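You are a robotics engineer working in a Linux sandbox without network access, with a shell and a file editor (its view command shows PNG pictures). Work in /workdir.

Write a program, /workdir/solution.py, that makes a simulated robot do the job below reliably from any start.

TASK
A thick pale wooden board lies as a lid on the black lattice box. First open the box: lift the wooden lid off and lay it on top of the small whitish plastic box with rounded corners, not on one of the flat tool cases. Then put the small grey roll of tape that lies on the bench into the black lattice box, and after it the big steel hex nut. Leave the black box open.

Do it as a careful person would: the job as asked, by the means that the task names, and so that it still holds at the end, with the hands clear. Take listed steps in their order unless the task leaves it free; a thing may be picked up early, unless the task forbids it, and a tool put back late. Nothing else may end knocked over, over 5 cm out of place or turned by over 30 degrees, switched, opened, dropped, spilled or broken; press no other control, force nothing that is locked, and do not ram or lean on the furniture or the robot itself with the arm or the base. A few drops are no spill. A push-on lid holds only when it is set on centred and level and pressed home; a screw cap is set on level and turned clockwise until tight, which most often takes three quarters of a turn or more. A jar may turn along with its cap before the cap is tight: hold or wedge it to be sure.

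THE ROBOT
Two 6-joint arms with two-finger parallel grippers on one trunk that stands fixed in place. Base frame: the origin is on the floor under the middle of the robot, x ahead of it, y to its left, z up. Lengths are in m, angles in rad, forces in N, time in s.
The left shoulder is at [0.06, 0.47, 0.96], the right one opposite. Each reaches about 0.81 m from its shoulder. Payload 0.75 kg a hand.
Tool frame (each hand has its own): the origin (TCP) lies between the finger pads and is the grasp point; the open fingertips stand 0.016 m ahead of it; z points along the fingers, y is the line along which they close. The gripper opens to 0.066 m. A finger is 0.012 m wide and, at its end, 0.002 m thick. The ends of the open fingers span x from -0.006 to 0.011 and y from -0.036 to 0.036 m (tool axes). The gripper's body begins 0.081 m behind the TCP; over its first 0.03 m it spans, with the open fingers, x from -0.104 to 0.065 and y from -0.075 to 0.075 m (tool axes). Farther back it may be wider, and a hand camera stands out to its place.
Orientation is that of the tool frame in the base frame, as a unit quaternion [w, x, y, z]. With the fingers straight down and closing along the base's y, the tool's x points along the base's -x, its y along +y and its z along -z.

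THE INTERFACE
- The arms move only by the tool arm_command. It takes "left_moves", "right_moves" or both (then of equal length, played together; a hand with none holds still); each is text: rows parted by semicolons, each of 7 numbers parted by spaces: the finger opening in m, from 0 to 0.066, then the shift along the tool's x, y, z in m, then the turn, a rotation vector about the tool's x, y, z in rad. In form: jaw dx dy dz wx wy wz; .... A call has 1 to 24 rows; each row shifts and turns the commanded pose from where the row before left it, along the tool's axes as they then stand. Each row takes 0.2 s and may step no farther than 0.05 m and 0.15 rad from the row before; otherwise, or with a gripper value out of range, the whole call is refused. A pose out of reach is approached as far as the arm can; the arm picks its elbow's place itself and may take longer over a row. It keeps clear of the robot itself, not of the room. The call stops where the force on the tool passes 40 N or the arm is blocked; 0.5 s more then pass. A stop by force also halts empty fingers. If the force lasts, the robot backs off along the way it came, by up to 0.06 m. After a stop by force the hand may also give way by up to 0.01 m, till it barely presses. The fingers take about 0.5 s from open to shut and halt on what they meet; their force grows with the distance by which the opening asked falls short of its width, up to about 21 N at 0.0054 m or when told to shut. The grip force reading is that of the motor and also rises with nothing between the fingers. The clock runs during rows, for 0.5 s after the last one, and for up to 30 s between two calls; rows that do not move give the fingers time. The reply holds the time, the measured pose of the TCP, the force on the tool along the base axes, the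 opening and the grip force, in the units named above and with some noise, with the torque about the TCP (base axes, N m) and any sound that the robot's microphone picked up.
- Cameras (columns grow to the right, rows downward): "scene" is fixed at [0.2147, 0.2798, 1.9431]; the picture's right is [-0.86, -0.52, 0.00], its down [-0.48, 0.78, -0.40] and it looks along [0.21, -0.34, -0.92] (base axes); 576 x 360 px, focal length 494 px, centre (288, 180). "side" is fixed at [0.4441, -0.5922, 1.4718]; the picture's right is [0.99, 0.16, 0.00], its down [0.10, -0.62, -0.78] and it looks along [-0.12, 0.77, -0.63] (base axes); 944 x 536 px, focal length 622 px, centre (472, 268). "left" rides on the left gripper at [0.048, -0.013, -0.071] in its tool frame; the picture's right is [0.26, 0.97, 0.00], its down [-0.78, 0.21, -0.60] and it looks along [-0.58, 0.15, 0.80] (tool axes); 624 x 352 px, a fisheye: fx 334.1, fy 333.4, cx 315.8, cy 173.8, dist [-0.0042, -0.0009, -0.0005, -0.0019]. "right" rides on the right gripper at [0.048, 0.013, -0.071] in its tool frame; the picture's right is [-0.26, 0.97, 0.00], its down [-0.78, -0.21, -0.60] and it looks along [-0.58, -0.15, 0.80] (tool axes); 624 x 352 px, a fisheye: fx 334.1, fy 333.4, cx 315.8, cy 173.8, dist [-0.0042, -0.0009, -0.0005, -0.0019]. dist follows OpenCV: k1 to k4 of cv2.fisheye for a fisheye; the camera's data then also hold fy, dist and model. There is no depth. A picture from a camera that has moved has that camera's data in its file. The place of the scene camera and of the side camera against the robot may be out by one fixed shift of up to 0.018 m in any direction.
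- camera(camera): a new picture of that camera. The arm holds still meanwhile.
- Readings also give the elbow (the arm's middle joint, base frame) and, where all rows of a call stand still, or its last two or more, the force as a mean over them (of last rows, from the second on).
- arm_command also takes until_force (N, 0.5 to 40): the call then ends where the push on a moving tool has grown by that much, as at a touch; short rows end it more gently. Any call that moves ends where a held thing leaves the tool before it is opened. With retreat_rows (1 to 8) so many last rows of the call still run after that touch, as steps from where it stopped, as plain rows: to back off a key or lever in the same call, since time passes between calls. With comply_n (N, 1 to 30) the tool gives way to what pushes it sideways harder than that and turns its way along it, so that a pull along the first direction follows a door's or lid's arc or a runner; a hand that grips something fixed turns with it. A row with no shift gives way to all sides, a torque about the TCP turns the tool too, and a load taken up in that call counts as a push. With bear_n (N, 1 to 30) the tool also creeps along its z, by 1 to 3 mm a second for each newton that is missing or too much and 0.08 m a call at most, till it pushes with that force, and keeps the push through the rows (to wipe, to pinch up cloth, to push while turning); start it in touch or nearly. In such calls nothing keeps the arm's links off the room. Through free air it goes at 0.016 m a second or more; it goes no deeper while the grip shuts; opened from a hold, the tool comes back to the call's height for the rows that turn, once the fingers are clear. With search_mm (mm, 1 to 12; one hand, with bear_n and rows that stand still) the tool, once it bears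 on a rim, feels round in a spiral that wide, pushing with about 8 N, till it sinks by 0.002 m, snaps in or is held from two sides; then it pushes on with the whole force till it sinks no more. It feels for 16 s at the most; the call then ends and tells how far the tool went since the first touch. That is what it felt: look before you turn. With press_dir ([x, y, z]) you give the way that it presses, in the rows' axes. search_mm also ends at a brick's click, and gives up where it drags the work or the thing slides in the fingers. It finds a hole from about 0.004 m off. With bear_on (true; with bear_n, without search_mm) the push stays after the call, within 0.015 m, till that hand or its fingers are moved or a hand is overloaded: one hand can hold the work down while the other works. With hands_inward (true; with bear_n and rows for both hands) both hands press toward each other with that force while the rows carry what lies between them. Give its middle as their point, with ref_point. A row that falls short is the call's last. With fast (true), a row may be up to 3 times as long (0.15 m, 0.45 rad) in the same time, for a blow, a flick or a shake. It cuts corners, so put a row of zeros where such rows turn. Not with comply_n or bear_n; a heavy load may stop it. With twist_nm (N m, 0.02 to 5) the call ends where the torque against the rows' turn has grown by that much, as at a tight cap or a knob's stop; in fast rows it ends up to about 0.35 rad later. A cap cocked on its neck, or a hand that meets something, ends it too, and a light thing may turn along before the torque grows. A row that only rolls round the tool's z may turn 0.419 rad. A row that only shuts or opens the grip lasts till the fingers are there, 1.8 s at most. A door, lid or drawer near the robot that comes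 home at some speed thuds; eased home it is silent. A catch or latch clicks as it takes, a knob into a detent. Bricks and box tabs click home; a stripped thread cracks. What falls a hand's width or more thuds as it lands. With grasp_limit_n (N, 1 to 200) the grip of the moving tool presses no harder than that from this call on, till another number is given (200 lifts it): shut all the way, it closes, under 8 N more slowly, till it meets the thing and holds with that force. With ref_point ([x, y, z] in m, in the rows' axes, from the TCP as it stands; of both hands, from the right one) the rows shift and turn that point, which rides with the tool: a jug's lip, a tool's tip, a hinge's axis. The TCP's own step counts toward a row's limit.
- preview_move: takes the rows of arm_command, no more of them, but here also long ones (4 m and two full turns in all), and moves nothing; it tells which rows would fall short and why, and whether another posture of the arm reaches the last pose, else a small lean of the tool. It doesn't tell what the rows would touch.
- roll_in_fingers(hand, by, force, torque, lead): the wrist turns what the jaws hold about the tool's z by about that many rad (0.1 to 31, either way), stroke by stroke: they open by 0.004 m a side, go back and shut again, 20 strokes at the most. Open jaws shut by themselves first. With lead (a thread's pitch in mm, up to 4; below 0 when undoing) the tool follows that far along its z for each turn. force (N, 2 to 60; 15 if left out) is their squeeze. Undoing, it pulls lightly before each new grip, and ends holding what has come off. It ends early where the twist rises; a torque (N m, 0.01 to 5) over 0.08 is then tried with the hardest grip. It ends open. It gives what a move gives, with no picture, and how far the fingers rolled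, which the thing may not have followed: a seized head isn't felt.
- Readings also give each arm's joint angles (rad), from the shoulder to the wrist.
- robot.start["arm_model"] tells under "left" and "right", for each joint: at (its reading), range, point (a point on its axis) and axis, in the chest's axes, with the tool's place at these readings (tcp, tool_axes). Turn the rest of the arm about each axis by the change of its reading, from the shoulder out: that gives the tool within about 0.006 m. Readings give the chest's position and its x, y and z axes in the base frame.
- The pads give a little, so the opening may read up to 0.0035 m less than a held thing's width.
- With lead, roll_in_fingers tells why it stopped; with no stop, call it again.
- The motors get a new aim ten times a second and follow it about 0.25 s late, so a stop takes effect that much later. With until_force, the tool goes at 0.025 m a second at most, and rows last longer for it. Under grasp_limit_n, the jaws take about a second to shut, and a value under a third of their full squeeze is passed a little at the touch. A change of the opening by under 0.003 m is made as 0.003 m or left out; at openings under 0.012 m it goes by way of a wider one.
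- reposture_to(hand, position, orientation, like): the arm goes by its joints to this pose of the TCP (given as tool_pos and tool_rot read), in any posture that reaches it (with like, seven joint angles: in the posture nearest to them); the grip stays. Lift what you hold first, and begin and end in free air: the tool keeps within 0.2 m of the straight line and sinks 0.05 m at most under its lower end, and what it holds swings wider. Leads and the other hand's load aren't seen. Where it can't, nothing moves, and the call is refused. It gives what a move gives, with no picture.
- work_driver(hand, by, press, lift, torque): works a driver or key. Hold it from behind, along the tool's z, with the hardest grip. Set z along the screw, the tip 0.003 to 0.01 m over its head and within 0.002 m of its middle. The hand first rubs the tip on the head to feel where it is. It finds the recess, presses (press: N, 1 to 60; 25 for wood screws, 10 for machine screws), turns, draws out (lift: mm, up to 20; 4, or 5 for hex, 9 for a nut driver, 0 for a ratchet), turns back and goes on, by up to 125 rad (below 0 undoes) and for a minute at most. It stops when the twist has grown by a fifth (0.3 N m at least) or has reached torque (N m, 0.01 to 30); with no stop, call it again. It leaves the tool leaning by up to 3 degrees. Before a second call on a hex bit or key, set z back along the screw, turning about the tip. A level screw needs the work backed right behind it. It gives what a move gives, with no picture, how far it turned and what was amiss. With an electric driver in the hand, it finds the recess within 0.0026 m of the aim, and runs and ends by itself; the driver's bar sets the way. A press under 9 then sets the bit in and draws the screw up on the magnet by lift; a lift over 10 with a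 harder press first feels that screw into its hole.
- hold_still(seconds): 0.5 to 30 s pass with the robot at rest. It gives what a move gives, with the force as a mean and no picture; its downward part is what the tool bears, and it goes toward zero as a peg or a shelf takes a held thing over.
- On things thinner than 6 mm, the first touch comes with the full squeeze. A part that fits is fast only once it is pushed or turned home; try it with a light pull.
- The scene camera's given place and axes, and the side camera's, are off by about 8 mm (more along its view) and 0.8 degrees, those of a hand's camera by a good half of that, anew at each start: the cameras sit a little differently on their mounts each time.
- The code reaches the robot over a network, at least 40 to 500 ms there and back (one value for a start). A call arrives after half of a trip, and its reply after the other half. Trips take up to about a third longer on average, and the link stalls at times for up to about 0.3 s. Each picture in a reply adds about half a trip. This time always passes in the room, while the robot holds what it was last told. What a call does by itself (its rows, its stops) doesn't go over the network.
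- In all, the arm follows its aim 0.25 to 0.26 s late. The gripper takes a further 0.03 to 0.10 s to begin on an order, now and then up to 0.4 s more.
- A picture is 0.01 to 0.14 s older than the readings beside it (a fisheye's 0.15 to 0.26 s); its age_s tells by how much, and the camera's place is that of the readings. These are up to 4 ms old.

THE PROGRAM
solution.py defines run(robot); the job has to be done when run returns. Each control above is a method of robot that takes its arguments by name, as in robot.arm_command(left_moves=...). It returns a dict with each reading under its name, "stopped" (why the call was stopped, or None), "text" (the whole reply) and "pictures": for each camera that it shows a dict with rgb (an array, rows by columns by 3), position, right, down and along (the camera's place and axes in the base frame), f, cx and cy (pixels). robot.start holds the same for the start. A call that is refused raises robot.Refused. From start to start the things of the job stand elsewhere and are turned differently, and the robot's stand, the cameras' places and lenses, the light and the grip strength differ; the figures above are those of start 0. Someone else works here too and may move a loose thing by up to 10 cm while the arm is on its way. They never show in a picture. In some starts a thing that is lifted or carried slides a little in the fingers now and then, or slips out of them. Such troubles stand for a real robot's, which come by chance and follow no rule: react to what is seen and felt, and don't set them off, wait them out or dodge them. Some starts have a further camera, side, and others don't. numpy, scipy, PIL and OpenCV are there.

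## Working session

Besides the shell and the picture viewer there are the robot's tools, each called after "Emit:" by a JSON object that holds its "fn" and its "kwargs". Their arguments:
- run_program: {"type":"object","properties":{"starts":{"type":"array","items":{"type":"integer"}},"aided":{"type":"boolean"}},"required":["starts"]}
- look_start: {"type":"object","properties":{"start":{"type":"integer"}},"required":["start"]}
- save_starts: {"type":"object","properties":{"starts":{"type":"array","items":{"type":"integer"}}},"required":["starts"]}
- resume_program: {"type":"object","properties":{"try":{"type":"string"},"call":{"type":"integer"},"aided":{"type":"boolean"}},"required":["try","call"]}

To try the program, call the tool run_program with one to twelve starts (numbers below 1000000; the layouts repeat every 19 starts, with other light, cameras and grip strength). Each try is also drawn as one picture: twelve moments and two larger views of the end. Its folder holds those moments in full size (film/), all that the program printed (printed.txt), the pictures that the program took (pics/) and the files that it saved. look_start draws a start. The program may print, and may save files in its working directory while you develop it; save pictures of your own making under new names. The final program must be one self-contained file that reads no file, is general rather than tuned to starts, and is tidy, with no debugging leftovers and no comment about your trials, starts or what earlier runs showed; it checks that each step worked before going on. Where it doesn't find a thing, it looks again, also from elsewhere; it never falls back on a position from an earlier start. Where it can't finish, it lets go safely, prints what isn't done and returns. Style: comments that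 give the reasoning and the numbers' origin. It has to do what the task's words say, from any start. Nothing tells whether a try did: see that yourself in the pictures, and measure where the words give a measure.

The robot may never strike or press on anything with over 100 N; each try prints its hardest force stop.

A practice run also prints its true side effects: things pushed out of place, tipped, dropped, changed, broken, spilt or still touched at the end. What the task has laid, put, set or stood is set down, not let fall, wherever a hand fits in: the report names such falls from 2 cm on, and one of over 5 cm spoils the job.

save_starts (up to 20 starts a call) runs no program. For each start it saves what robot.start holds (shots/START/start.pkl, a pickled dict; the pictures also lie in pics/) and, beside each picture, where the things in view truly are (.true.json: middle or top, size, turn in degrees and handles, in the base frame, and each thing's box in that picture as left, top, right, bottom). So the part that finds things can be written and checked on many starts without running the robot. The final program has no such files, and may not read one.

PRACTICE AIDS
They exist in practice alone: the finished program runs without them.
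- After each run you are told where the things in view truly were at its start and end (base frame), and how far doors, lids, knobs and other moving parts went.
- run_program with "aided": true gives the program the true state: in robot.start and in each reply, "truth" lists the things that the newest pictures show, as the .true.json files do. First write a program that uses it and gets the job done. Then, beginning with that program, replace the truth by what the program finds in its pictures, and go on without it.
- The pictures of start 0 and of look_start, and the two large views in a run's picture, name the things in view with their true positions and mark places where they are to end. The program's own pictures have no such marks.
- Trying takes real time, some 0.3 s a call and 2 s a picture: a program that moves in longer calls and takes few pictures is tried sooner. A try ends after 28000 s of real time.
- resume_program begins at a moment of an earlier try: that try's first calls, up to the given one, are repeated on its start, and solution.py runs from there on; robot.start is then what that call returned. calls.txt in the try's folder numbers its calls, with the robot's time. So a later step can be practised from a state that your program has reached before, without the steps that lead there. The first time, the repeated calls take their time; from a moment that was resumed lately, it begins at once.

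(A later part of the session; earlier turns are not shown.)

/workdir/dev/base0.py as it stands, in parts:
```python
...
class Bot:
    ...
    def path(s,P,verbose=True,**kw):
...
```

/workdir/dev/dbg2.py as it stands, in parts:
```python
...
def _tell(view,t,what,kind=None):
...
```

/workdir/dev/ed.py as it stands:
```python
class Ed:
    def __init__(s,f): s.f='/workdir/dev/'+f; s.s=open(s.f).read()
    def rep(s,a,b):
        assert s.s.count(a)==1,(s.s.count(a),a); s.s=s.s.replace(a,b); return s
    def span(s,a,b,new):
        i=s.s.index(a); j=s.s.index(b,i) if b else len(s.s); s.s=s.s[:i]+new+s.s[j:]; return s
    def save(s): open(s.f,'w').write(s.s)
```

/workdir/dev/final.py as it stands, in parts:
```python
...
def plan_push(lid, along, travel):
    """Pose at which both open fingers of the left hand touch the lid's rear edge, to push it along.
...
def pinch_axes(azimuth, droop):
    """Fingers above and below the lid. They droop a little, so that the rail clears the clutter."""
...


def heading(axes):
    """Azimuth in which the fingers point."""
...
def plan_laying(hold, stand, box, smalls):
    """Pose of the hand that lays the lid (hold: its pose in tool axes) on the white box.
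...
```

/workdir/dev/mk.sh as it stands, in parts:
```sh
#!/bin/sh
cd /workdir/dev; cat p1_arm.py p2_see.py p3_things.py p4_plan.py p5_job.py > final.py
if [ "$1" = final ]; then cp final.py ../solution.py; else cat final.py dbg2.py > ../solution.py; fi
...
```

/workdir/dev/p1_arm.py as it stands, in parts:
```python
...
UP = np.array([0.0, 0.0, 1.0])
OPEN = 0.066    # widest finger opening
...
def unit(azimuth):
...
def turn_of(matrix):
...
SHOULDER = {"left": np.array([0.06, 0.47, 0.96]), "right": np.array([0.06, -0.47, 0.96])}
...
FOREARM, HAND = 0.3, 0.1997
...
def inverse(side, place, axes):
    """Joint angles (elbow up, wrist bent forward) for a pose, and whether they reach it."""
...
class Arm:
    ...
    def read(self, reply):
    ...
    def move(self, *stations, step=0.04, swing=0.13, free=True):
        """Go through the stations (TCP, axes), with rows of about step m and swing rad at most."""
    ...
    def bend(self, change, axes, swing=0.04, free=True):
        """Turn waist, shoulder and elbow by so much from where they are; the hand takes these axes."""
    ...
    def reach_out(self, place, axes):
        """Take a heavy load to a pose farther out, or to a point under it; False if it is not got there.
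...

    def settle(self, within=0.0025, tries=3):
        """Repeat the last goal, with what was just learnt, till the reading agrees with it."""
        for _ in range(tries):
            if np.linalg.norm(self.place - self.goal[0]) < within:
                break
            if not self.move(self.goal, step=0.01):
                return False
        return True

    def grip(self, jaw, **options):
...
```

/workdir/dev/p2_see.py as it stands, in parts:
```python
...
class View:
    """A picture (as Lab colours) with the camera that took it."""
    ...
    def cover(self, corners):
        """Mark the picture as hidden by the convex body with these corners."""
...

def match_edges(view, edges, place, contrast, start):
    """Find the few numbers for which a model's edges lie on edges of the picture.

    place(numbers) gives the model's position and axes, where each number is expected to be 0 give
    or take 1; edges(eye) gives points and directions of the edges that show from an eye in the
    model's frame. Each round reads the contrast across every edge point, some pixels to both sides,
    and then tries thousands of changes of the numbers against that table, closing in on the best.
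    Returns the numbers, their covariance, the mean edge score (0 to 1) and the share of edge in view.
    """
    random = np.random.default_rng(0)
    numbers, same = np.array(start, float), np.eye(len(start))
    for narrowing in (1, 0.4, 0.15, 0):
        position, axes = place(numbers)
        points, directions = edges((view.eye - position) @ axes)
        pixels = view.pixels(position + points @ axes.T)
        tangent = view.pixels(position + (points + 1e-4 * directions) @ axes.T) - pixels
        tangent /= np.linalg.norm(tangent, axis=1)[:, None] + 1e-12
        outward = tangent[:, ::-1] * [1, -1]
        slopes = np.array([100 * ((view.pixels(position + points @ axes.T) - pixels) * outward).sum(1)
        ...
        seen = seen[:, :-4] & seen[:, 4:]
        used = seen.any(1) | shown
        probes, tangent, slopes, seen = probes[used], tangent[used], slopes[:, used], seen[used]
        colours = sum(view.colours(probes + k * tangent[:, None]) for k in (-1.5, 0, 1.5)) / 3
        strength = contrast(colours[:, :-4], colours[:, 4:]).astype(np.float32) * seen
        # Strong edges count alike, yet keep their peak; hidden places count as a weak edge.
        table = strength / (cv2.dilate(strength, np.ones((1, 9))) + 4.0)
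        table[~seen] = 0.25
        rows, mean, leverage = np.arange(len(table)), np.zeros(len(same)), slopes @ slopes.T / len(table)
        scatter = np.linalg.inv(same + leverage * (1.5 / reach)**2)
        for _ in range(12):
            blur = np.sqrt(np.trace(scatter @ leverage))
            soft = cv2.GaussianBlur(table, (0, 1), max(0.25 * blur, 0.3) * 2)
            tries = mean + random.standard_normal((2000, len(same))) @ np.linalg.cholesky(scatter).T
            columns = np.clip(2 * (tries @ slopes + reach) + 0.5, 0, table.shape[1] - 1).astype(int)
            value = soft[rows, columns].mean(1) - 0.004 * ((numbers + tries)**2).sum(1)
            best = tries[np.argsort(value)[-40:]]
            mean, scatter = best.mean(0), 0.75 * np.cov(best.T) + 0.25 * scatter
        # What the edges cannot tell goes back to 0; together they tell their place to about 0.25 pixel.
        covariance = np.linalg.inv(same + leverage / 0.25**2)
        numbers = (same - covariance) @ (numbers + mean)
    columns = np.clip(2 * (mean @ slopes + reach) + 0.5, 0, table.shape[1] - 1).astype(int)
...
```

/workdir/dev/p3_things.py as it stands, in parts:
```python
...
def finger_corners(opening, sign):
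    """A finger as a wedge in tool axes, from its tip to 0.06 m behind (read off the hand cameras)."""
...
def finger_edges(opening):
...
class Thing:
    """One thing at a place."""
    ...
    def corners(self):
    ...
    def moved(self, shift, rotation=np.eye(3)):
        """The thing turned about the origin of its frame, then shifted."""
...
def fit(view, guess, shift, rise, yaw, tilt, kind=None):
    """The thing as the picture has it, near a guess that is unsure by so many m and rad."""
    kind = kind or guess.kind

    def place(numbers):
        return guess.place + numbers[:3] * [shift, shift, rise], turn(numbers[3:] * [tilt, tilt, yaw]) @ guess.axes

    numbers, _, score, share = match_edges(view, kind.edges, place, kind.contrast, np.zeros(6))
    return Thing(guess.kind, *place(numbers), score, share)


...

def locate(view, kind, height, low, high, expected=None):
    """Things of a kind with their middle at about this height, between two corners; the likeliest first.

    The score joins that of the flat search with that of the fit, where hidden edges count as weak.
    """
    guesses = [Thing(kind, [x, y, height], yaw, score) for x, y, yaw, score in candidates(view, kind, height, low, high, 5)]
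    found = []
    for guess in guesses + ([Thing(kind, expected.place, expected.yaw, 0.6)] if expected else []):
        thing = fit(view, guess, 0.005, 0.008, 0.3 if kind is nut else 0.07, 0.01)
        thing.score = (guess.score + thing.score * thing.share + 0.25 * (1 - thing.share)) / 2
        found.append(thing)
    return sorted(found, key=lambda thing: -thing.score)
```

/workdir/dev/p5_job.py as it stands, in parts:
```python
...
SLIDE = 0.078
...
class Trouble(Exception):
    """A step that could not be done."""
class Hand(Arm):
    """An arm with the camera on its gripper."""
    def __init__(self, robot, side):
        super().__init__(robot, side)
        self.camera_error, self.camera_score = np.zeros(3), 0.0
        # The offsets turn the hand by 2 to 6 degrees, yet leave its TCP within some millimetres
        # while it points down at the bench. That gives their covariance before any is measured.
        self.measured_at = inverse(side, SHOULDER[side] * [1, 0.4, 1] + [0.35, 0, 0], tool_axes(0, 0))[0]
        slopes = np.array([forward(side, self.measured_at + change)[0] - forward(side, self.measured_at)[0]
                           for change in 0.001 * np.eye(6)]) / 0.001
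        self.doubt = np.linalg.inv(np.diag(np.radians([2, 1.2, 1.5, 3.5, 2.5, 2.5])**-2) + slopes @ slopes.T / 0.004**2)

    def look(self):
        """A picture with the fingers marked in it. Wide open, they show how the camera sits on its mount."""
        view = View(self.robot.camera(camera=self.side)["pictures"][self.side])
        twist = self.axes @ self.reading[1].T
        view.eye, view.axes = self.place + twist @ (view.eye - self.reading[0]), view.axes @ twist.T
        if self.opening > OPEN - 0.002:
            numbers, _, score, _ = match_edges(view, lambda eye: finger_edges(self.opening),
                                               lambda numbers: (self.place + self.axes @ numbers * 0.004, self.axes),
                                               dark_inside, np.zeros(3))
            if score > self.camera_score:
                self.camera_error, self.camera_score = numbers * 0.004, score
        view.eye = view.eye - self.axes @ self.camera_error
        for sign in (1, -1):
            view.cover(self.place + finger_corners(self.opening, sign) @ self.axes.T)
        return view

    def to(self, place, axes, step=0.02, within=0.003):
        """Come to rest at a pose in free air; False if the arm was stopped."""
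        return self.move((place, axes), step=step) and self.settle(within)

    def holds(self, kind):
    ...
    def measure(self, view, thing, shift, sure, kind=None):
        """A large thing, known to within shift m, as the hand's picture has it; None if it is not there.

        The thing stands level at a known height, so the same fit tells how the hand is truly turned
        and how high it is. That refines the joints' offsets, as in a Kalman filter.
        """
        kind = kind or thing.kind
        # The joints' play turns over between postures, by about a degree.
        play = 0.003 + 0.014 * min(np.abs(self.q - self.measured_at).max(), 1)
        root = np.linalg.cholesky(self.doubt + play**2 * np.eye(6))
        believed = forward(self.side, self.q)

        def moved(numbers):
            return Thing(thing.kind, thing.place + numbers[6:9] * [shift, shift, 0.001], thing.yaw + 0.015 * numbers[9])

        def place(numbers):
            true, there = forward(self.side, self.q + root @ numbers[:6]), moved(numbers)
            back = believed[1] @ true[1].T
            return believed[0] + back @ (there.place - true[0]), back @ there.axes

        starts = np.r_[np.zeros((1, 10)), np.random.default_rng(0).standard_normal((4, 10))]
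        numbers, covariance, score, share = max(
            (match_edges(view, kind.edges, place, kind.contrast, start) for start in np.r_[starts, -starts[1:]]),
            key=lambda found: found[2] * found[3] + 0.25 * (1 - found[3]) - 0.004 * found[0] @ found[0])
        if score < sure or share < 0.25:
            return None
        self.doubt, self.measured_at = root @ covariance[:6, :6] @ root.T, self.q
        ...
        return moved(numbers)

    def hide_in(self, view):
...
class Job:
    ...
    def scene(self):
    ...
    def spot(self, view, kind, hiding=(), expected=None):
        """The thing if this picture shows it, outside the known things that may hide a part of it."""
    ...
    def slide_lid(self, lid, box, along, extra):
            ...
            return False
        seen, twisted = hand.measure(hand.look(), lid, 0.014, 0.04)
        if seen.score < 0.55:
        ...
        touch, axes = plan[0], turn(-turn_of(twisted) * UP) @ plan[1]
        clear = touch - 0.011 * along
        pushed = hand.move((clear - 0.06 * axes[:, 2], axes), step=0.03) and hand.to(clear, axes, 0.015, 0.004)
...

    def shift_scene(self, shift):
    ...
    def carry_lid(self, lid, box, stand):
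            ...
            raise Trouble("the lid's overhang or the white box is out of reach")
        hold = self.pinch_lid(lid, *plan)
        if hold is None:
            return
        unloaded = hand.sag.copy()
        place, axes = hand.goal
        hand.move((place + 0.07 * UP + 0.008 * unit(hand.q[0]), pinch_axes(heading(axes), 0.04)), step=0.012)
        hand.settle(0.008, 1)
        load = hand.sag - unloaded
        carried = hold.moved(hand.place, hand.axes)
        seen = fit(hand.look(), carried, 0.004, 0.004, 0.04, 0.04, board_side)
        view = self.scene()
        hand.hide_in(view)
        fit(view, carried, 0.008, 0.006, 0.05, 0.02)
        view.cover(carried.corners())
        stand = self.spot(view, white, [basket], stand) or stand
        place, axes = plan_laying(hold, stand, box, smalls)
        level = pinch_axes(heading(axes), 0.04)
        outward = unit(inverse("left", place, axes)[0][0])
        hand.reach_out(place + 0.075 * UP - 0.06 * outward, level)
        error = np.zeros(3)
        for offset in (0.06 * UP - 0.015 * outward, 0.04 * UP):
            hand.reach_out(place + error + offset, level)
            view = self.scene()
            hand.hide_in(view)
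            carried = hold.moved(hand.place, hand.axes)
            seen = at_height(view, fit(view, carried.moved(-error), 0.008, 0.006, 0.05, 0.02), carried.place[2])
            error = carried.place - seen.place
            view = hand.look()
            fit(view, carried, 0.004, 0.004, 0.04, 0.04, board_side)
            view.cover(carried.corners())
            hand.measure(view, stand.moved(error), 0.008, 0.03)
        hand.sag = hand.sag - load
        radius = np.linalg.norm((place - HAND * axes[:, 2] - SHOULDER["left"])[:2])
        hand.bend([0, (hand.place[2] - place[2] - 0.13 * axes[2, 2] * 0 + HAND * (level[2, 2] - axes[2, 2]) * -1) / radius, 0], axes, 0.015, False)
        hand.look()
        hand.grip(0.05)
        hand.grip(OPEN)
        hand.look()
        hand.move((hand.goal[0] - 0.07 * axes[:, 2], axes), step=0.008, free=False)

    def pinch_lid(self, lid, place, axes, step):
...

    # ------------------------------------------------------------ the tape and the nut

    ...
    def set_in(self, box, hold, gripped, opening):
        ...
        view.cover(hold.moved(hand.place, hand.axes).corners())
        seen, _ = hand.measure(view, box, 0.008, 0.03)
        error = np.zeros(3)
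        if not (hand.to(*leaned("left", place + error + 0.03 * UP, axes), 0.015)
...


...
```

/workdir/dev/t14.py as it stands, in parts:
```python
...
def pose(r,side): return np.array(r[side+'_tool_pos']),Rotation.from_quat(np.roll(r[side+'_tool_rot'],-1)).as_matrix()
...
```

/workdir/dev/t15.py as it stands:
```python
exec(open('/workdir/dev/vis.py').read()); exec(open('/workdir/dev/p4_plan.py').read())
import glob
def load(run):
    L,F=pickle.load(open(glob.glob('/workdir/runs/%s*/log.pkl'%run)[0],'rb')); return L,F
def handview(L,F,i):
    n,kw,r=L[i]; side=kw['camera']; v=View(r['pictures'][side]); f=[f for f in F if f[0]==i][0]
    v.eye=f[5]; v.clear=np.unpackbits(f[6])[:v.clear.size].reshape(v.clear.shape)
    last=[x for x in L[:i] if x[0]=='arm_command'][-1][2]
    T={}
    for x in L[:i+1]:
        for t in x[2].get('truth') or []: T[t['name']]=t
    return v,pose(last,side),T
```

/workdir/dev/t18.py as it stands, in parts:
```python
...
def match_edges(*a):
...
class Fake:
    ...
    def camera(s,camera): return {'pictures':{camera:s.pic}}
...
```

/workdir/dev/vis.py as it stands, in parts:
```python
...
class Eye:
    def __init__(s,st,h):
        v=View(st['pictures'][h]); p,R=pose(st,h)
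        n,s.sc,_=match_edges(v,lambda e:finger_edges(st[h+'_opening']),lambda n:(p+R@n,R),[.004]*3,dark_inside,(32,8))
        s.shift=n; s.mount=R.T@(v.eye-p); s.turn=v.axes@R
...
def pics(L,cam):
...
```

```bash
cd /workdir/dev; python - <<'E'
from ed import Ed
Ed('vis.py').rep("n,s.sc,_=match_edges(v,lambda e:finger_edges(st[h+'_opening']),lambda n:(p+R@n,R),[.004]*3,dark_inside,(32,8))","n,_,s.sc,_=match_edges(v,lambda e:finger_edges(st[h+'_opening']),lambda n:(p+R@n*.004,R),dark_inside,np.zeros(3)); n=n*.004").save()
E
python t18.py 023 017 012_start0 012_start6 015_start0
```

```text
023
  l 6 [0.83 0.83 0.83 0.83 0.83 0.83 0.83 0.83 0.82] 0.76 |n| 2.0 off [ 2.2  0.5 -0.3 -5.   0.9  1. ] step [-1  1 -2] [-1  0  0] creep 0.5 0.5s
  l 18 [0.6 0.6 0.6 0.6 0.6 0.6 0.6 0.6 0.6] 0.70 |n| 0.7 off [ 2.2  0.2 -0.8 -4.8  1.3  0.7] step [ 2 -3  5] [0 0 0] creep 2.2 0.8s
  l 20 [0.58 0.57 0.57 0.57 0.57 0.57 0.57 0.57 0.57] 0.70 |n| 1.2 off [ 2.2  0.4 -1.2 -4.5  1.2  0.7] step [ 1 -2  0] [-2  1  0] creep 2.0 0.6s
  l 22 [0.42 0.42 0.41 0.41 0.42 0.41 0.42 0.41 0.42] 0.70 |n| 1.4 off [ 2.2  0.4 -1.2 -4.5  1.2  0.7] step [0 0 0] None creep 2.2 0.7s
  l 31 [0.6  0.59 0.59 0.6  0.59 0.59 0.6  0.59 0.59] 0.72 |n| 0.6 off [ 2.3  0.3 -1.1 -4.4  1.2  0.7] step [0 1 0] [ 0 -1  0] creep 2.0 0.5s
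  l 40 [0.6  0.6  0.6  0.6  0.61 0.6  0.61 0.6  0.6 ] 0.70 |n| 0.6 off [ 2.4  0.2 -1.  -4.4  1.1  0.7] step [0 1 0] [ 0 -1  0] creep 2.4 0.5s
017
  l 6 [0.83 0.83 0.83 0.83 0.83 0.83 0.83 0.83 0.83] 0.77 |n| 2.1 off [ 2.5  0.5 -0.3 -5.2  1.   1.2] step [ 0  2 -2] [-1 -1  0] creep 0.5 0.5s
  r 15 [0.79 0.79 0.78 0.78 0.8  0.79 0.56 0.8  0.78] 0.58 |n| 1.7 off [-1.   0.2 -0.5  3.7 -0.2 -0.9] step [-5  7  2] [ 0 -2  0] creep 0.8 0.4s
  r 22 [0.61 0.61 0.63 0.61 0.61 0.61 0.61 0.61 0.61] 0.71 |n| 1.3 off [-1.2 -0.3 -0.   4.3 -0.  -0.1] step [ 2 -4  2] [0 2 0] creep 2.6 0.8s
  r 25 [0.72 0.72 0.72 0.72 0.72 0.72 0.72 0.72 0.72] 0.50 |n| 0.6 off [-1.2 -0.4  0.2  4.3 -0.  -0.1] step [ 0 -1  0] [0 1 0] creep 2.7 0.5s
  r 27 [0.58 0.57 0.6  0.58 0.58 0.6  0.58 0.58 0.57] 0.61 |n| 0.3 off [-1.2 -0.4  0.2  4.4 -0.1 -0.2] step [0 0 0] [ 0 -1  0] creep 2.4 0.7s
  r 31 [0.67 0.66 0.65 0.68 0.68 0.65 0.67 0.66 0.67] 0.42 |n| 0.5 off [-1.2 -0.4  0.3  4.4 -0.  -0.1] step [ 0 -1 -1] [0 1 0] creep 2.7 0.6s
012_start0
  l 6 [0.82 0.82 0.83 0.82 0.82 0.82 0.82 0.82 0.82] 0.79 |n| 1.1 off [ 0.5 -0.2 -0.  -0.7  1.3 -0. ] step [-3  4  2] [ 1 -1  0] creep 0.8 0.5s
  r 19 [0.87 0.87 0.87 0.87 0.87 0.87 0.86 0.86 0.86] 0.38 |n| 1.6 off [-0.2 -0.3 -0.3  2.2 -0.9  2.9] step [ 0  0 -1] [ 0 -1  0] creep 2.7 0.4s
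  r 23 [0.77 0.77 0.77 0.77 0.77 0.78 0.77 0.77 0.77] 0.40 |n| 1.2 off [ 0.3 -0.  -0.7  2.1 -1.   2.1] step [-5  4  0] [ 0 -1  0] creep 2.8 0.6s
  r 30 [0.74 0.75 0.73 0.74 0.74 0.74 0.74 0.75 0.74] 0.50 |n| 0.8 off [ 0.4  0.2 -1.2  2.1 -0.9  1.9] step [0 1 0] [-1 -2  0] creep 2.4 0.5s
  r 32 [0.7  0.72 0.71 0.71 0.72 0.71 0.71 0.71 0.71] 0.41 |n| 0.3 off [ 0.4  0.1 -1.1  2.2 -1.   1.9] step [0 0 0] [0 0 0] creep 2.3 0.4s
012_start6
  l 6 [0.8 0.8 0.8 0.8 0.8 0.8 0.8 0.8 0.8] 0.82 |n| 0.7 off [-0.1  0.2  0.1  0.9  0.5 -1. ] step [ 0  3 -2] [0 0 0] creep 1.1 0.6s
  r 19 [0.65 0.65 0.65 0.65 0.65 0.65 0.65 0.64 0.64] 0.30 |n| 1.4 off [-0.1  0.8  1.3  0.4 -0.6 -0.6] step [ -1  -2 -20] [0 0 0] creep 3.1 0.4s
  r 22 [0.63 0.63 0.63 0.59 0.63 0.63 0.63 0.63 0.63] 0.64 |n| 2.6 off [ 0.7  0.5  0.9 -0.9 -0.3  1.2] step [-7  9  8] [ 1 -2  0] creep 2.8 0.7s
  r 29 [0.55 0.55 0.55 0.55 0.55 0.55 0.55 0.55 0.55] 0.62 |n| 0.8 off [ 0.9  0.3  0.6 -0.6 -0.3  1.1] step [-1  2  3] [ 0 -1  0] creep 2.7 0.7s
  r 31 [0.48 0.46 0.47 0.46 0.46 0.47 0.46 0.46 0.46] 0.36 |n| 1.0 off [ 0.9  0.2  0.6 -0.7 -0.6  1.3] step [0 1 1] [ 0 -1  0] creep 2.6 0.5s
  r 36 [0.6  0.59 0.6  0.6  0.6  0.6  0.6  0.6  0.6 ] 0.34 |n| 0.9 off [ 0.9  0.2  0.5 -0.4 -1.   1.3] step [0 0 0] [-1 -1  0] creep 2.6 0.4s
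  r 43 [0.57 0.56 0.57 0.57 0.57 0.56 0.56 0.57 0.57] 0.38 |n| 1.3 off [ 1.   0.2 -0.1 -0.1 -1.9  1.1] step [0 4 0] [-1 -1  0] creep 2.2 0.4s
015_start0
  l 5 [0.84 0.84 0.84 0.84 0.83 0.84 0.84 0.84 0.84] 0.81 |n| 0.9 off [ 0.4  0.4 -0.1 -1.   0.3  1.5] step [ 0  0 -3] [-1  0  0] creep 0.7 0.7s
  l 10 [0.78 0.78 0.78 0.79 0.78 0.78 0.78 0.79 0.78] 0.41 |n| 1.1 off [ 0.6  0.5 -0.6 -1.4  0.8  2.1] step [1 0 2] [-1  0  0] creep 0.7 0.5s
  l 12 [0.82 0.83 0.82 0.82 0.82 0.82 0.83 0.82 0.82] 0.42 |n| 1.1 off [ 0.6  0.6 -0.8 -1.6  1.   2.6] step [0 0 0] [-1  0  0] creep 0.8 0.4s
  l 14 [0.82 0.82 0.82 0.82 0.82 0.82 0.82 0.82 0.82] 0.43 |n| 0.4 off [ 0.7  0.6 -0.9 -1.6  1.   2.6] step [1 1 0] [-1  0  0] creep 0.8 0.4s
  l 16 [0.83 0.83 0.83 0.83 0.83 0.83 0.83 0.83 0.83] 0.44 |n| 0.4 off [ 0.7  0.6 -0.9 -1.7  1.1  2.7] step [0 0 0] [0 0 0] creep 0.8 0.4s
  l 18 [0.83 0.83 0.83 0.82 0.83 0.83 0.83 0.82 0.83] 0.46 |n| 0.6 off [ 0.7  0.7 -0.9 -1.7  1.1  2.9] step [0 0 0] [0 0 0] creep 0.8 0.4s
```

```bash
cd /workdir/dev; cat > t19.py <<'E'
exec(open('/workdir/dev/t15.py').read())
L,F=load('023')
p,R=pose(L[0][2],'left'); v=View(L[0][2]['pictures']['left']); m0=R.T@(v.eye-p); A0=v.axes@R; print(m0*1e3, L[0][2]['left_tool_pos'],L[0][2]['left_tool_rot'], v.eye)
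for i,tag,pic,last,T in list(pics(L,'left'))[:6]:
    p,R=pose(last,'left'); v=View(pic); d=R.T@(v.eye-p)-m0; print(i,(d*1e3).round(1),'base',(R@d*1e3).round(1),np.degrees(turn_of(A0.T@v.axes@R)).round(2),list(L[i][2].keys()) if i<10 else '')
print({k:v for k,v in pic.items() if k!='rgb'}); print(L[6][2]['text'])
E
python t19.py
```

```text
[ 49.1661 -13.2339 -70.6171] [0.2781, 0.2194, 1.1433] [-0.004, 0.0, 1.0, 0.004] [0.2295 0.2056 1.2142]
6 [-0.4 -0.4 -0.1] base [ 0.1 -0.6  0.1] [ 0.04 -0.06  0.05] ['stopped', 'text', 'taken', 'truth', 'pictures']
18 [-1.9  0.1 -1.1] base [-1.9 -1.   0.2] [ 0.21 -0.05  0.07] 
20 [-1.9  0.2 -1. ] base [-2.  -0.9  0.3] [ 0.14 -0.13 -0.04] 
22 [-2.2 -0.1 -0.8] base [-2.  -1.2  0. ] [ 0.24 -0.11  0.02] 
31 [-2.  -0.2 -0.9] base [-1.9 -1.2 -0.1] [ 0.13 -0.14 -0.01] 
40 [-2.2 -0.1 -1.1] base [-2.1 -1.3  0. ] [ 0.19 -0.09  0.08] 
{'position': array([0.2891, 0.3247, 0.9295]), 'right': array([0.2238, 0.1572, 0.9619]), 'down': array([-0.9039, -0.3356,  0.2653]), 'along': array([ 0.3646, -0.9287,  0.067 ]), 'f': 334.1, 'cx': 315.8, 'cy': 173.8, 'fy': 333.4, 'dist': array([-0.0042, -0.0009, -0.0005, -0.0019]), 'model': 'fisheye', 'age_s': 0.218, 'index': 40}
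taken
```

```bash
cd /workdir/dev; cat > t19.py <<'E'
exec(open('/workdir/dev/t15.py').read())
for run in ('023','012_start0','012_start6','015_start0'):
  X=pickle.load(open(glob.glob('/workdir/runs/%s*/log.pkl'%run)[0],'rb')); L=X[0] if isinstance(X,tuple) else X
  for side in ('left','right'):
    for i,tag,pic,last,T in [(0,'',L[0][2]['pictures'][side],L[0][2],0)]+list(pics(L,side))[:4]:
        if last[side+'_opening']<.064: continue
        p,R=pose(last,side); v=View(pic); n,_,sc,_=match_edges(v,lambda e:finger_edges(last[side+'_opening']),lambda n:(p+R@n*.004,R),dark_inside,np.zeros(3))
        print(run,side[0],i,'tz %.1f'%R[2,2],(n*4).round(1),'%.2f'%sc,'mount',(R.T@(v.eye-p)*1e3).round(1),'net',(R.T@(v.eye-p)*1e3-n*4).round(1))
E
python t19.py
```

```text
023 l 0 tz -1.0 [2.9 1.8 4.7] 0.73 mount [ 49.2 -13.2 -70.6] net [ 46.2 -15.  -75.3]
023 l 6 tz -1.0 [2.5 1.4 4.9] 0.79 mount [ 48.7 -13.7 -70.7] net [ 46.3 -15.1 -75.6]
023 l 18 tz -0.1 [ 3.5 -0.6 -2.4] 0.54 mount [ 47.2 -13.1 -71.7] net [ 43.8 -12.5 -69.2]
023 l 20 tz -0.1 [ 3.6 -0.8 -2.4] 0.53 mount [ 47.2 -13.  -71.7] net [ 43.6 -12.2 -69.3]
023 l 22 tz -0.1 [0.7 2.  4.8] 0.36 mount [ 47.  -13.3 -71.4] net [ 46.3 -15.3 -76.3]
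023 r 0 tz -1.0 [-2.6  1.7 -3.6] 0.77 mount [ 47.5  11.3 -71.8] net [ 50.1   9.6 -68.1]
012_start0 l 0 tz -1.0 [-2.5  0.   7.2] 0.72 mount [ 47.3 -12.8 -70.6] net [ 49.8 -12.8 -77.9]
012_start0 l 6 tz -1.0 [-3.   0.5  7.1] 0.71 mount [ 46.8 -12.2 -70.9] net [ 49.8 -12.7 -78. ]
012_start0 r 0 tz -1.0 [-1.8 -1.  -1.7] 0.75 mount [ 48.3  14.1 -71.5] net [ 50.1  15.1 -69.8]
012_start0 r 19 tz -0.1 [-4.  -3.6  0.3] 0.58 mount [ 46.7  12.  -70.6] net [ 50.7  15.7 -70.8]
012_start0 r 23 tz -0.1 [-3.5 -3.2 -0.9] 0.59 mount [ 46.7  12.  -70.4] net [ 50.2  15.1 -69.5]
012_start0 r 30 tz -0.1 [-3.3 -2.9 -1. ] 0.48 mount [ 46.8  12.2 -70.9] net [ 50.1  15.1 -69.9]
012_start6 l 0 tz -1.0 [-1.8  1.2  5.7] 0.71 mount [ 46.8 -12.7 -70.8] net [ 48.6 -13.8 -76.5]
012_start6 l 6 tz -1.0 [-2.5  1.6  6.9] 0.80 mount [ 46.2 -12.2 -69.9] net [ 48.8 -13.8 -76.8]
012_start6 r 0 tz -1.0 [ 0.4 -0.7 -1.4] 0.66 mount [ 48.3  14.  -71.5] net [ 47.9  14.7 -70.1]
012_start6 r 19 tz -0.1 [-1.2 -2.6 -0.1] 0.57 mount [ 46.8  11.7 -69.7] net [ 48.   14.3 -69.6]
012_start6 r 22 tz -0.1 [-1.  -2.9 -0.3] 0.61 mount [ 46.9  11.8 -70.3] net [ 47.9  14.7 -70. ]
012_start6 r 29 tz -0.1 [ 1.   0.2 -6.3] 0.56 mount [ 46.5  11.9 -70.5] net [ 45.5  11.7 -64.2]
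015_start0 l 0 tz -1.0 [-2.5  0.   7.2] 0.72 mount [ 47.3 -12.8 -70.6] net [ 49.8 -12.8 -77.9]
015_start0 l 5 tz -1.0 [-2.4  0.7  8. ] 0.73 mount [ 47.5 -12.1 -70.5] net [ 49.8 -12.8 -78.4]
015_start0 r 0 tz -1.0 [-1.8 -1.  -1.7] 0.75 mount [ 48.3  14.1 -71.5] net [ 50.1  15.1 -69.8]
```

```bash
cd /workdir/dev; cat > /tmp/e.py <<'E'
import sys; sys.path.insert(0,'/workdir/dev')
from ed import Ed
e=Ed('p5_job.py')
e.rep("        self.camera_error, self.camera_score = np.zeros(3), 0.0\n","        self.mount, self.mount_score = None, -1.0      # the camera's place in tool axes\n        self.view(robot.start)\n")
e.span('''    def look(self):''','''    def to(self''','''    def view(self, reply):
        """The hand's picture with the fingers marked in it. Wide open, they show where the camera sits."""
        view = View(reply["pictures"][self.side])
        given = (view.eye - self.reading[0]) @ self.reading[1]
        view.eye, view.axes = self.place + self.axes @ given, view.axes @ self.reading[1] @ self.axes.T
        if self.mount is None or self.opening > OPEN - 0.002:
            numbers, _, score, _ = match_edges(view, lambda eye: finger_edges(self.opening),
                                               lambda numbers: (self.place + self.axes @ numbers * 0.004, self.axes),
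                                               dark_inside, np.zeros(3))
            if score > self.mount_score:
                self.mount, self.mount_score = given - numbers * 0.004, score
        view.eye = self.place + self.axes @ self.mount
        for sign in (1, -1):
            view.cover(self.place + finger_corners(self.opening, sign) @ self.axes.T)
        return view

    def look(self):
        return self.view(self.robot.camera(camera=self.side))

''')
e.span('''        starts = np.r_[''','''        if score < sure''','''        numbers, covariance, score, share = match_edges(view, kind.edges, place, kind.contrast, np.zeros(10))
''')
e.span('''        seen, twisted = hand.measure(hand.look(), lid, 0.014''','''        clear = touch''','''        seen = hand.measure(hand.look(), lid, 0.014, 0.55)
        if seen is None:
            return False
        way = (box.place + (SLIDE + extra) * along - lid.place) * [1, 1, 0]
        self.shift_scene((seen.place - lid.place) * [1, 1, 0])
        plan = plan_push(Thing(board, seen.place, box.yaw + np.pi / 2), along, way @ along)
        if plan is None:
            raise Trouble("the lid's rear edge is out of reach")
        touch, axes = plan
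''')
e.span('''        hold = self.pinch_lid(lid, *plan)''','''    # ------------------------------------------------------------ the tape''','''        hold = self.pinch_lid(lid, *plan)
        if hold is None:
            return
        unloaded = hand.sag.copy()
        place, axes = hand.goal
        hand.move((place + 0.07 * UP + 0.008 * unit(hand.q[0]), pinch_axes(heading(axes), 0.04)), step=0.012)
        hand.settle(0.008, 1)
        load = hand.sag - unloaded
        carried = hold.moved(hand.place, hand.axes)
        fit(hand.look(), carried, 0.004, 0.004, 0.04, 0.04, board_side)
        view = self.scene()
        hand.hide_in(view)
        fit(view, carried, 0.008, 0.006, 0.05, 0.02)
        view.cover(carried.corners())
        stand = self.spot(view, white, [basket], stand) or stand
        place, axes = plan_laying(hold, stand, box, smalls)
        level = pinch_axes(heading(axes), 0.04)
        outward = unit(inverse("left", place, axes)[0][0])
        for offset in (0.075 * UP - 0.06 * outward, 0.06 * UP - 0.015 * outward, 0.04 * UP):
            hand.reach_out(place + offset, level)
            view = self.scene()
            hand.hide_in(view)
            carried = hold.moved(hand.place, hand.axes)
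            fit(view, carried, 0.008, 0.006, 0.05, 0.02)
            view = hand.look()
            view.cover(fit(view, carried, 0.004, 0.004, 0.04, 0.04, board_side).corners())
            hand.measure(view, stand, 0.004, 0.9)
        hand.sag = hand.sag - load
        hand.lower(place[2] + 0.004, axes)
        hand.look()
        hand.grip(0.05)
        hand.grip(OPEN)
        hand.look()
        hand.move((hand.goal[0] - 0.07 * axes[:, 2], axes), step=0.008, free=False)

    def pinch_lid(self, lid, place, axes, step):
        """Grip the lid's overhang. Returns the lid's pose in tool axes, or None.

        The open fingers have only 0.013 m of room over and under the lid, so the hand's camera
        leads them in: from above, from beside the lid, and once more when they are round it.
        """
        hand, seen = self.left, lid
        if not hand.move((place - step + 0.11 * UP, axes)):
            return None
        for offset in (0.06 * UP - step, -step, -0.25 * step):
            if not hand.to(place + seen.place - lid.place + offset, axes, 0.012):
                break
            seen = hand.measure(hand.look(), seen, 0.003, 0.4, board_side)
            if seen is None:
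                break
        else:
            if hand.to(place + seen.place - lid.place, axes, 0.008):
                # The fingers' squeeze lays the lid flat between them.
                hold = seen.moved(-hand.place * [1, 1, 0] - seen.place * UP).moved(0, pinch_axes(heading(hand.axes), 0).T)
                hand.look()
                hand.grip(0)
                if hand.holds(board):
                    return hold
                hand.grip(OPEN)
        hand.move((np.r_[(place - step)[:2], hand.goal[0][2]], axes), step=0.01, free=False)
        return None

''')
e.rep("        seen, _ = hand.measure(view, box, 0.008, 0.03)\n","        hand.measure(view, box, 0.004, 0.9)\n")
e.save()
e=Ed('p1_arm.py')
e.rep('''    def settle(self''','''    def lower(self, height, axes):
        """Let a load down by the shoulder alone, till the TCP is at this height with these axes."""
        wrist = self.place - HAND * self.axes[:, 2]
        drop = wrist[2] + HAND * axes[2, 2] - height
        return self.bend([0, drop / np.linalg.norm((wrist - SHOULDER[self.side])[:2]), 0], axes, 0.015, False)

    def settle(self''')
e.save()
e=Ed('p2_see.py')
e.rep("def match_edges(view, edges, place, contrast, start):","def match_edges(view, edges, place, count, contrast):")
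e.rep("numbers, same = np.array(start, float), np.eye(len(start))","numbers, same = np.zeros(count), np.eye(count)")
e.rep("np.zeros(len(same)), slopes","np.zeros(count), slopes").rep("(2000, len(same))","(2000, count)")
e.save()
Ed('p3_things.py').rep("place, kind.contrast, np.zeros(6))","place, 6, kind.contrast)").save()
Ed('p5_job.py').rep("place, kind.contrast, np.zeros(10))","place, 10, kind.contrast)").rep("dark_inside, np.zeros(3))","3, dark_inside)").save()
Ed('vis.py').rep("dark_inside,np.zeros(3))","3,dark_inside)").save()
e=Ed('dbg2.py')
e.rep("def locate(view","""_me,_measure=match_edges,Hand.measure
def match_edges(*a):
    global _lastfit
    _lastfit=_me(*a),a; return _lastfit[0]
def _ms(h,view,thing,shift,sure,kind=None):
    p=h.place; t=_measure(h,view,thing,shift,sure,kind); (n,_,sc,sh),a=_lastfit; q=h.q; h.q=h.q-(h.offset-_ms.o.get(h.side,0)); _ms.o[h.side]=h.offset
    _tell(view,Thing(thing.kind,*a[2](n),sc,sh),'measure |n|%.1f %s off %s step %s as'%(np.linalg.norm(n),t and np.round((t.place-thing.place)*1000).astype(int)[:2],np.degrees(h.offset).round(1),np.round((h.place-p)*1000).astype(int)),kind); h.q=q; return t
_ms.o={}; Hand.measure=_ms
def locate(view""")
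e.save()
E
python /tmp/e.py; ./mk.sh
```

```text
1172 final.py
```

Emit:
{"fn": "run_program", "kwargs": {"starts": [7], "aided": true}}

```text
start 7: the program ran to its end; ended at 412 s after 182 calls; force stops 0; side effects: none; picture: runs/024_start7/film.png
truly, at the start (base frame, m): shelf board middle [0.52, 0.18, 0.92], turned 90.0 degrees; screw assortment box middle [0.506, -0.143, 0.855], turned -96.0 degrees; tape roll middle [0.39, 0.05, 0.827], turned 0.0 degrees; plastic basket middle [0.52, 0.18, 0.855], turned 0.0 degrees; hex nut middle [0.366, 0.124, 0.816], turned -173.0 degrees; bundled rag middle [0.359, -0.03, 0.827], turned 0.0 degrees; screwdriver middle [0.334, -0.161, 0.821], turned 80.0 degrees; pump guide sheet middle [0.351, 0.264, 0.81], its own corners [[0.296, 0.17, 0.81], [0.416, 0.177, 0.81], [0.405, 0.357, 0.81], [0.285, 0.35, 0.811]], 100% lying open; hex bolt middle [0.348, 0.392, 0.817], turned 30.0 degrees; cardboard box middle [0.435, -0.4, 0.91], turned 2.0 degrees; work glove middle [0.549, 0.328, 0.824], turned 92.0 degrees; work glove middle [0.427, 0.533, 0.852], turned 100.0 degrees
truly, at the end (base frame, m): shelf board middle [0.503, -0.121, 0.92], turned 94.0 degrees; screw assortment box middle [0.506, -0.143, 0.855], turned -96.0 degrees; tape roll middle [0.558, 0.198, 0.831], turned 43.0 degrees; plastic basket middle [0.518, 0.18, 0.855], turned 1.0 degrees; hex nut middle [0.503, 0.18, 0.82], turned 154.0 degrees; cardboard box middle [0.435, -0.4, 0.91], turned 2.0 degrees; work glove middle [0.427, 0.533, 0.852], turned 100.0 degrees; work glove middle [0.408, 0.528, 0.824], turned 70.0 degrees; shopping bag middle [0.51, -0.655, 0.974]; hex bolt middle [0.348, 0.392, 0.817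], turned 30.0 degrees; bundled rain hat middle [0.502, 0.762, 0.856], turned 20.0 degrees
0
 358.8 stow      l [ 532  170 1099] err [-1  3 -1] rot 0.1 F [ 0  1 -8] jaw 0.0322 q2 0.66
 363.4 stow      l [ 237  563 1149] err [-3  3  9] rot 1.5 F [7 2 6] jaw 0.066 q2 1.73
  [160] scene stow
      locate(next 0.42) black box [508 169 850] yaw -0 tilt 0 score 0.75 share 1.00 true err [-10 -11  -5] yaw -1
      locate(next 0.42) nut [357 116 816] yaw 46 tilt 0 score 0.67 share 1.00 true err [-9 -8  0] yaw 9
 370.3 pick      l [ 342  108 1025] err [ -4 -10  -5] rot 1.2 F [-9 15 -5] jaw 0.066 q2 1.33
 372.8 pick      l [348 116 930] err [ 2 -2  2] rot 0.6 F [ 2 -2  6] jaw 0.066 q2 1.59
 373.8 pick      l [346 118 927] err [ 0 -1 -2] rot 0.4 F [  8 -13   0] jaw 0.066 q2 1.60
  [164] left pick
      locate(next 0.00) nut [359 107 823] yaw 35 tilt 0 score 0.74 share 1.00 true err [ -7 -17   7] yaw -2
 378.8 pick      l [356 103 877] err [ 0 -2  1] rot 0.3 F [-7 10  0] jaw 0.044 q2 1.50
  [166] left pick
      locate(next 0.22) nut [358 107 820] yaw 36 tilt 0 score 0.83 share 1.00 true err [ -8 -17   4] yaw -1
 381.5 pick      l [360 107 833] err [ 0 -1  0] rot 0.4 F [ 3 -4  5] jaw 0.044 q2 1.55
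  [168] left pick
 383.1 grip 0 [361 108 832] opening 0.0256 force 33.1
 386.2 pick      l [346 100 927] err [-1  0 -4] rot 0.8 F [-1  1 -9] jaw 0.0256 q2 1.42
 389.1 set_in    l [ 346  101 1011] err [-1  1  1] rot 0.1 F [ -1   3 -10] jaw 0.0256 q2 1.23
 392.1 set_in    l [ 502  168 1010] err [0 2 0] rot 0.9 F [-23  14  -9] jaw 0.0256 q2 0.77
 394.2 set_in    l [503 165 943] err [ 1 -1 -2] rot 0.9 F [-4  2  2] jaw 0.0256 q2 0.98
  [174] left set_in nut [505 180 927]/152/9
      measure |n|0.8 None off [ 0.4  0.3 -1.3 -4.6  1.   0.8] step [0 0 0] as black box [514 164 859] yaw -1 tilt 1 score 0.78 share 0.31 true err [ -4 -16   4] yaw -2
 397.3 set_in    l [504 165 865] err [ 2 -1  0] rot 0.6 F [ 3 -3  6] jaw 0.0256 q2 1.14
 399.9 set_in    l [502 165 839] err [ 0 -1  2] rot 0.4 F [ 4 -2  8] jaw 0.0256 q2 1.20
 401.3 grip 0.044 [501 165 835] opening 0.0436 force 0.1
 403.6 set_in    l [500 167 896] err [-2  1  1] rot 0.2 F [-2  0 -9] jaw 0.0436 q2 1.12
  [179] left set_in nut [503 180 820]/154/0
      locate(next 0.25) nut [499 164 825] yaw 3 tilt 0 score 0.56 share 1.00 true err [ -4 -16   5] yaw -1
 407.1           l [ 502  169 1103] err [0 4 3] rot 0.4 F [-22  16 -16] jaw 0.0436 q2 0.66
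 411.5           l [ 233  562 1144] err [-7  2  4] rot 1.3 F [7 2 4] jaw 0.0656 q2 1.76
  [182] scene 
Done: the lid lies on the white box, the tape and the nut in the black box.
```

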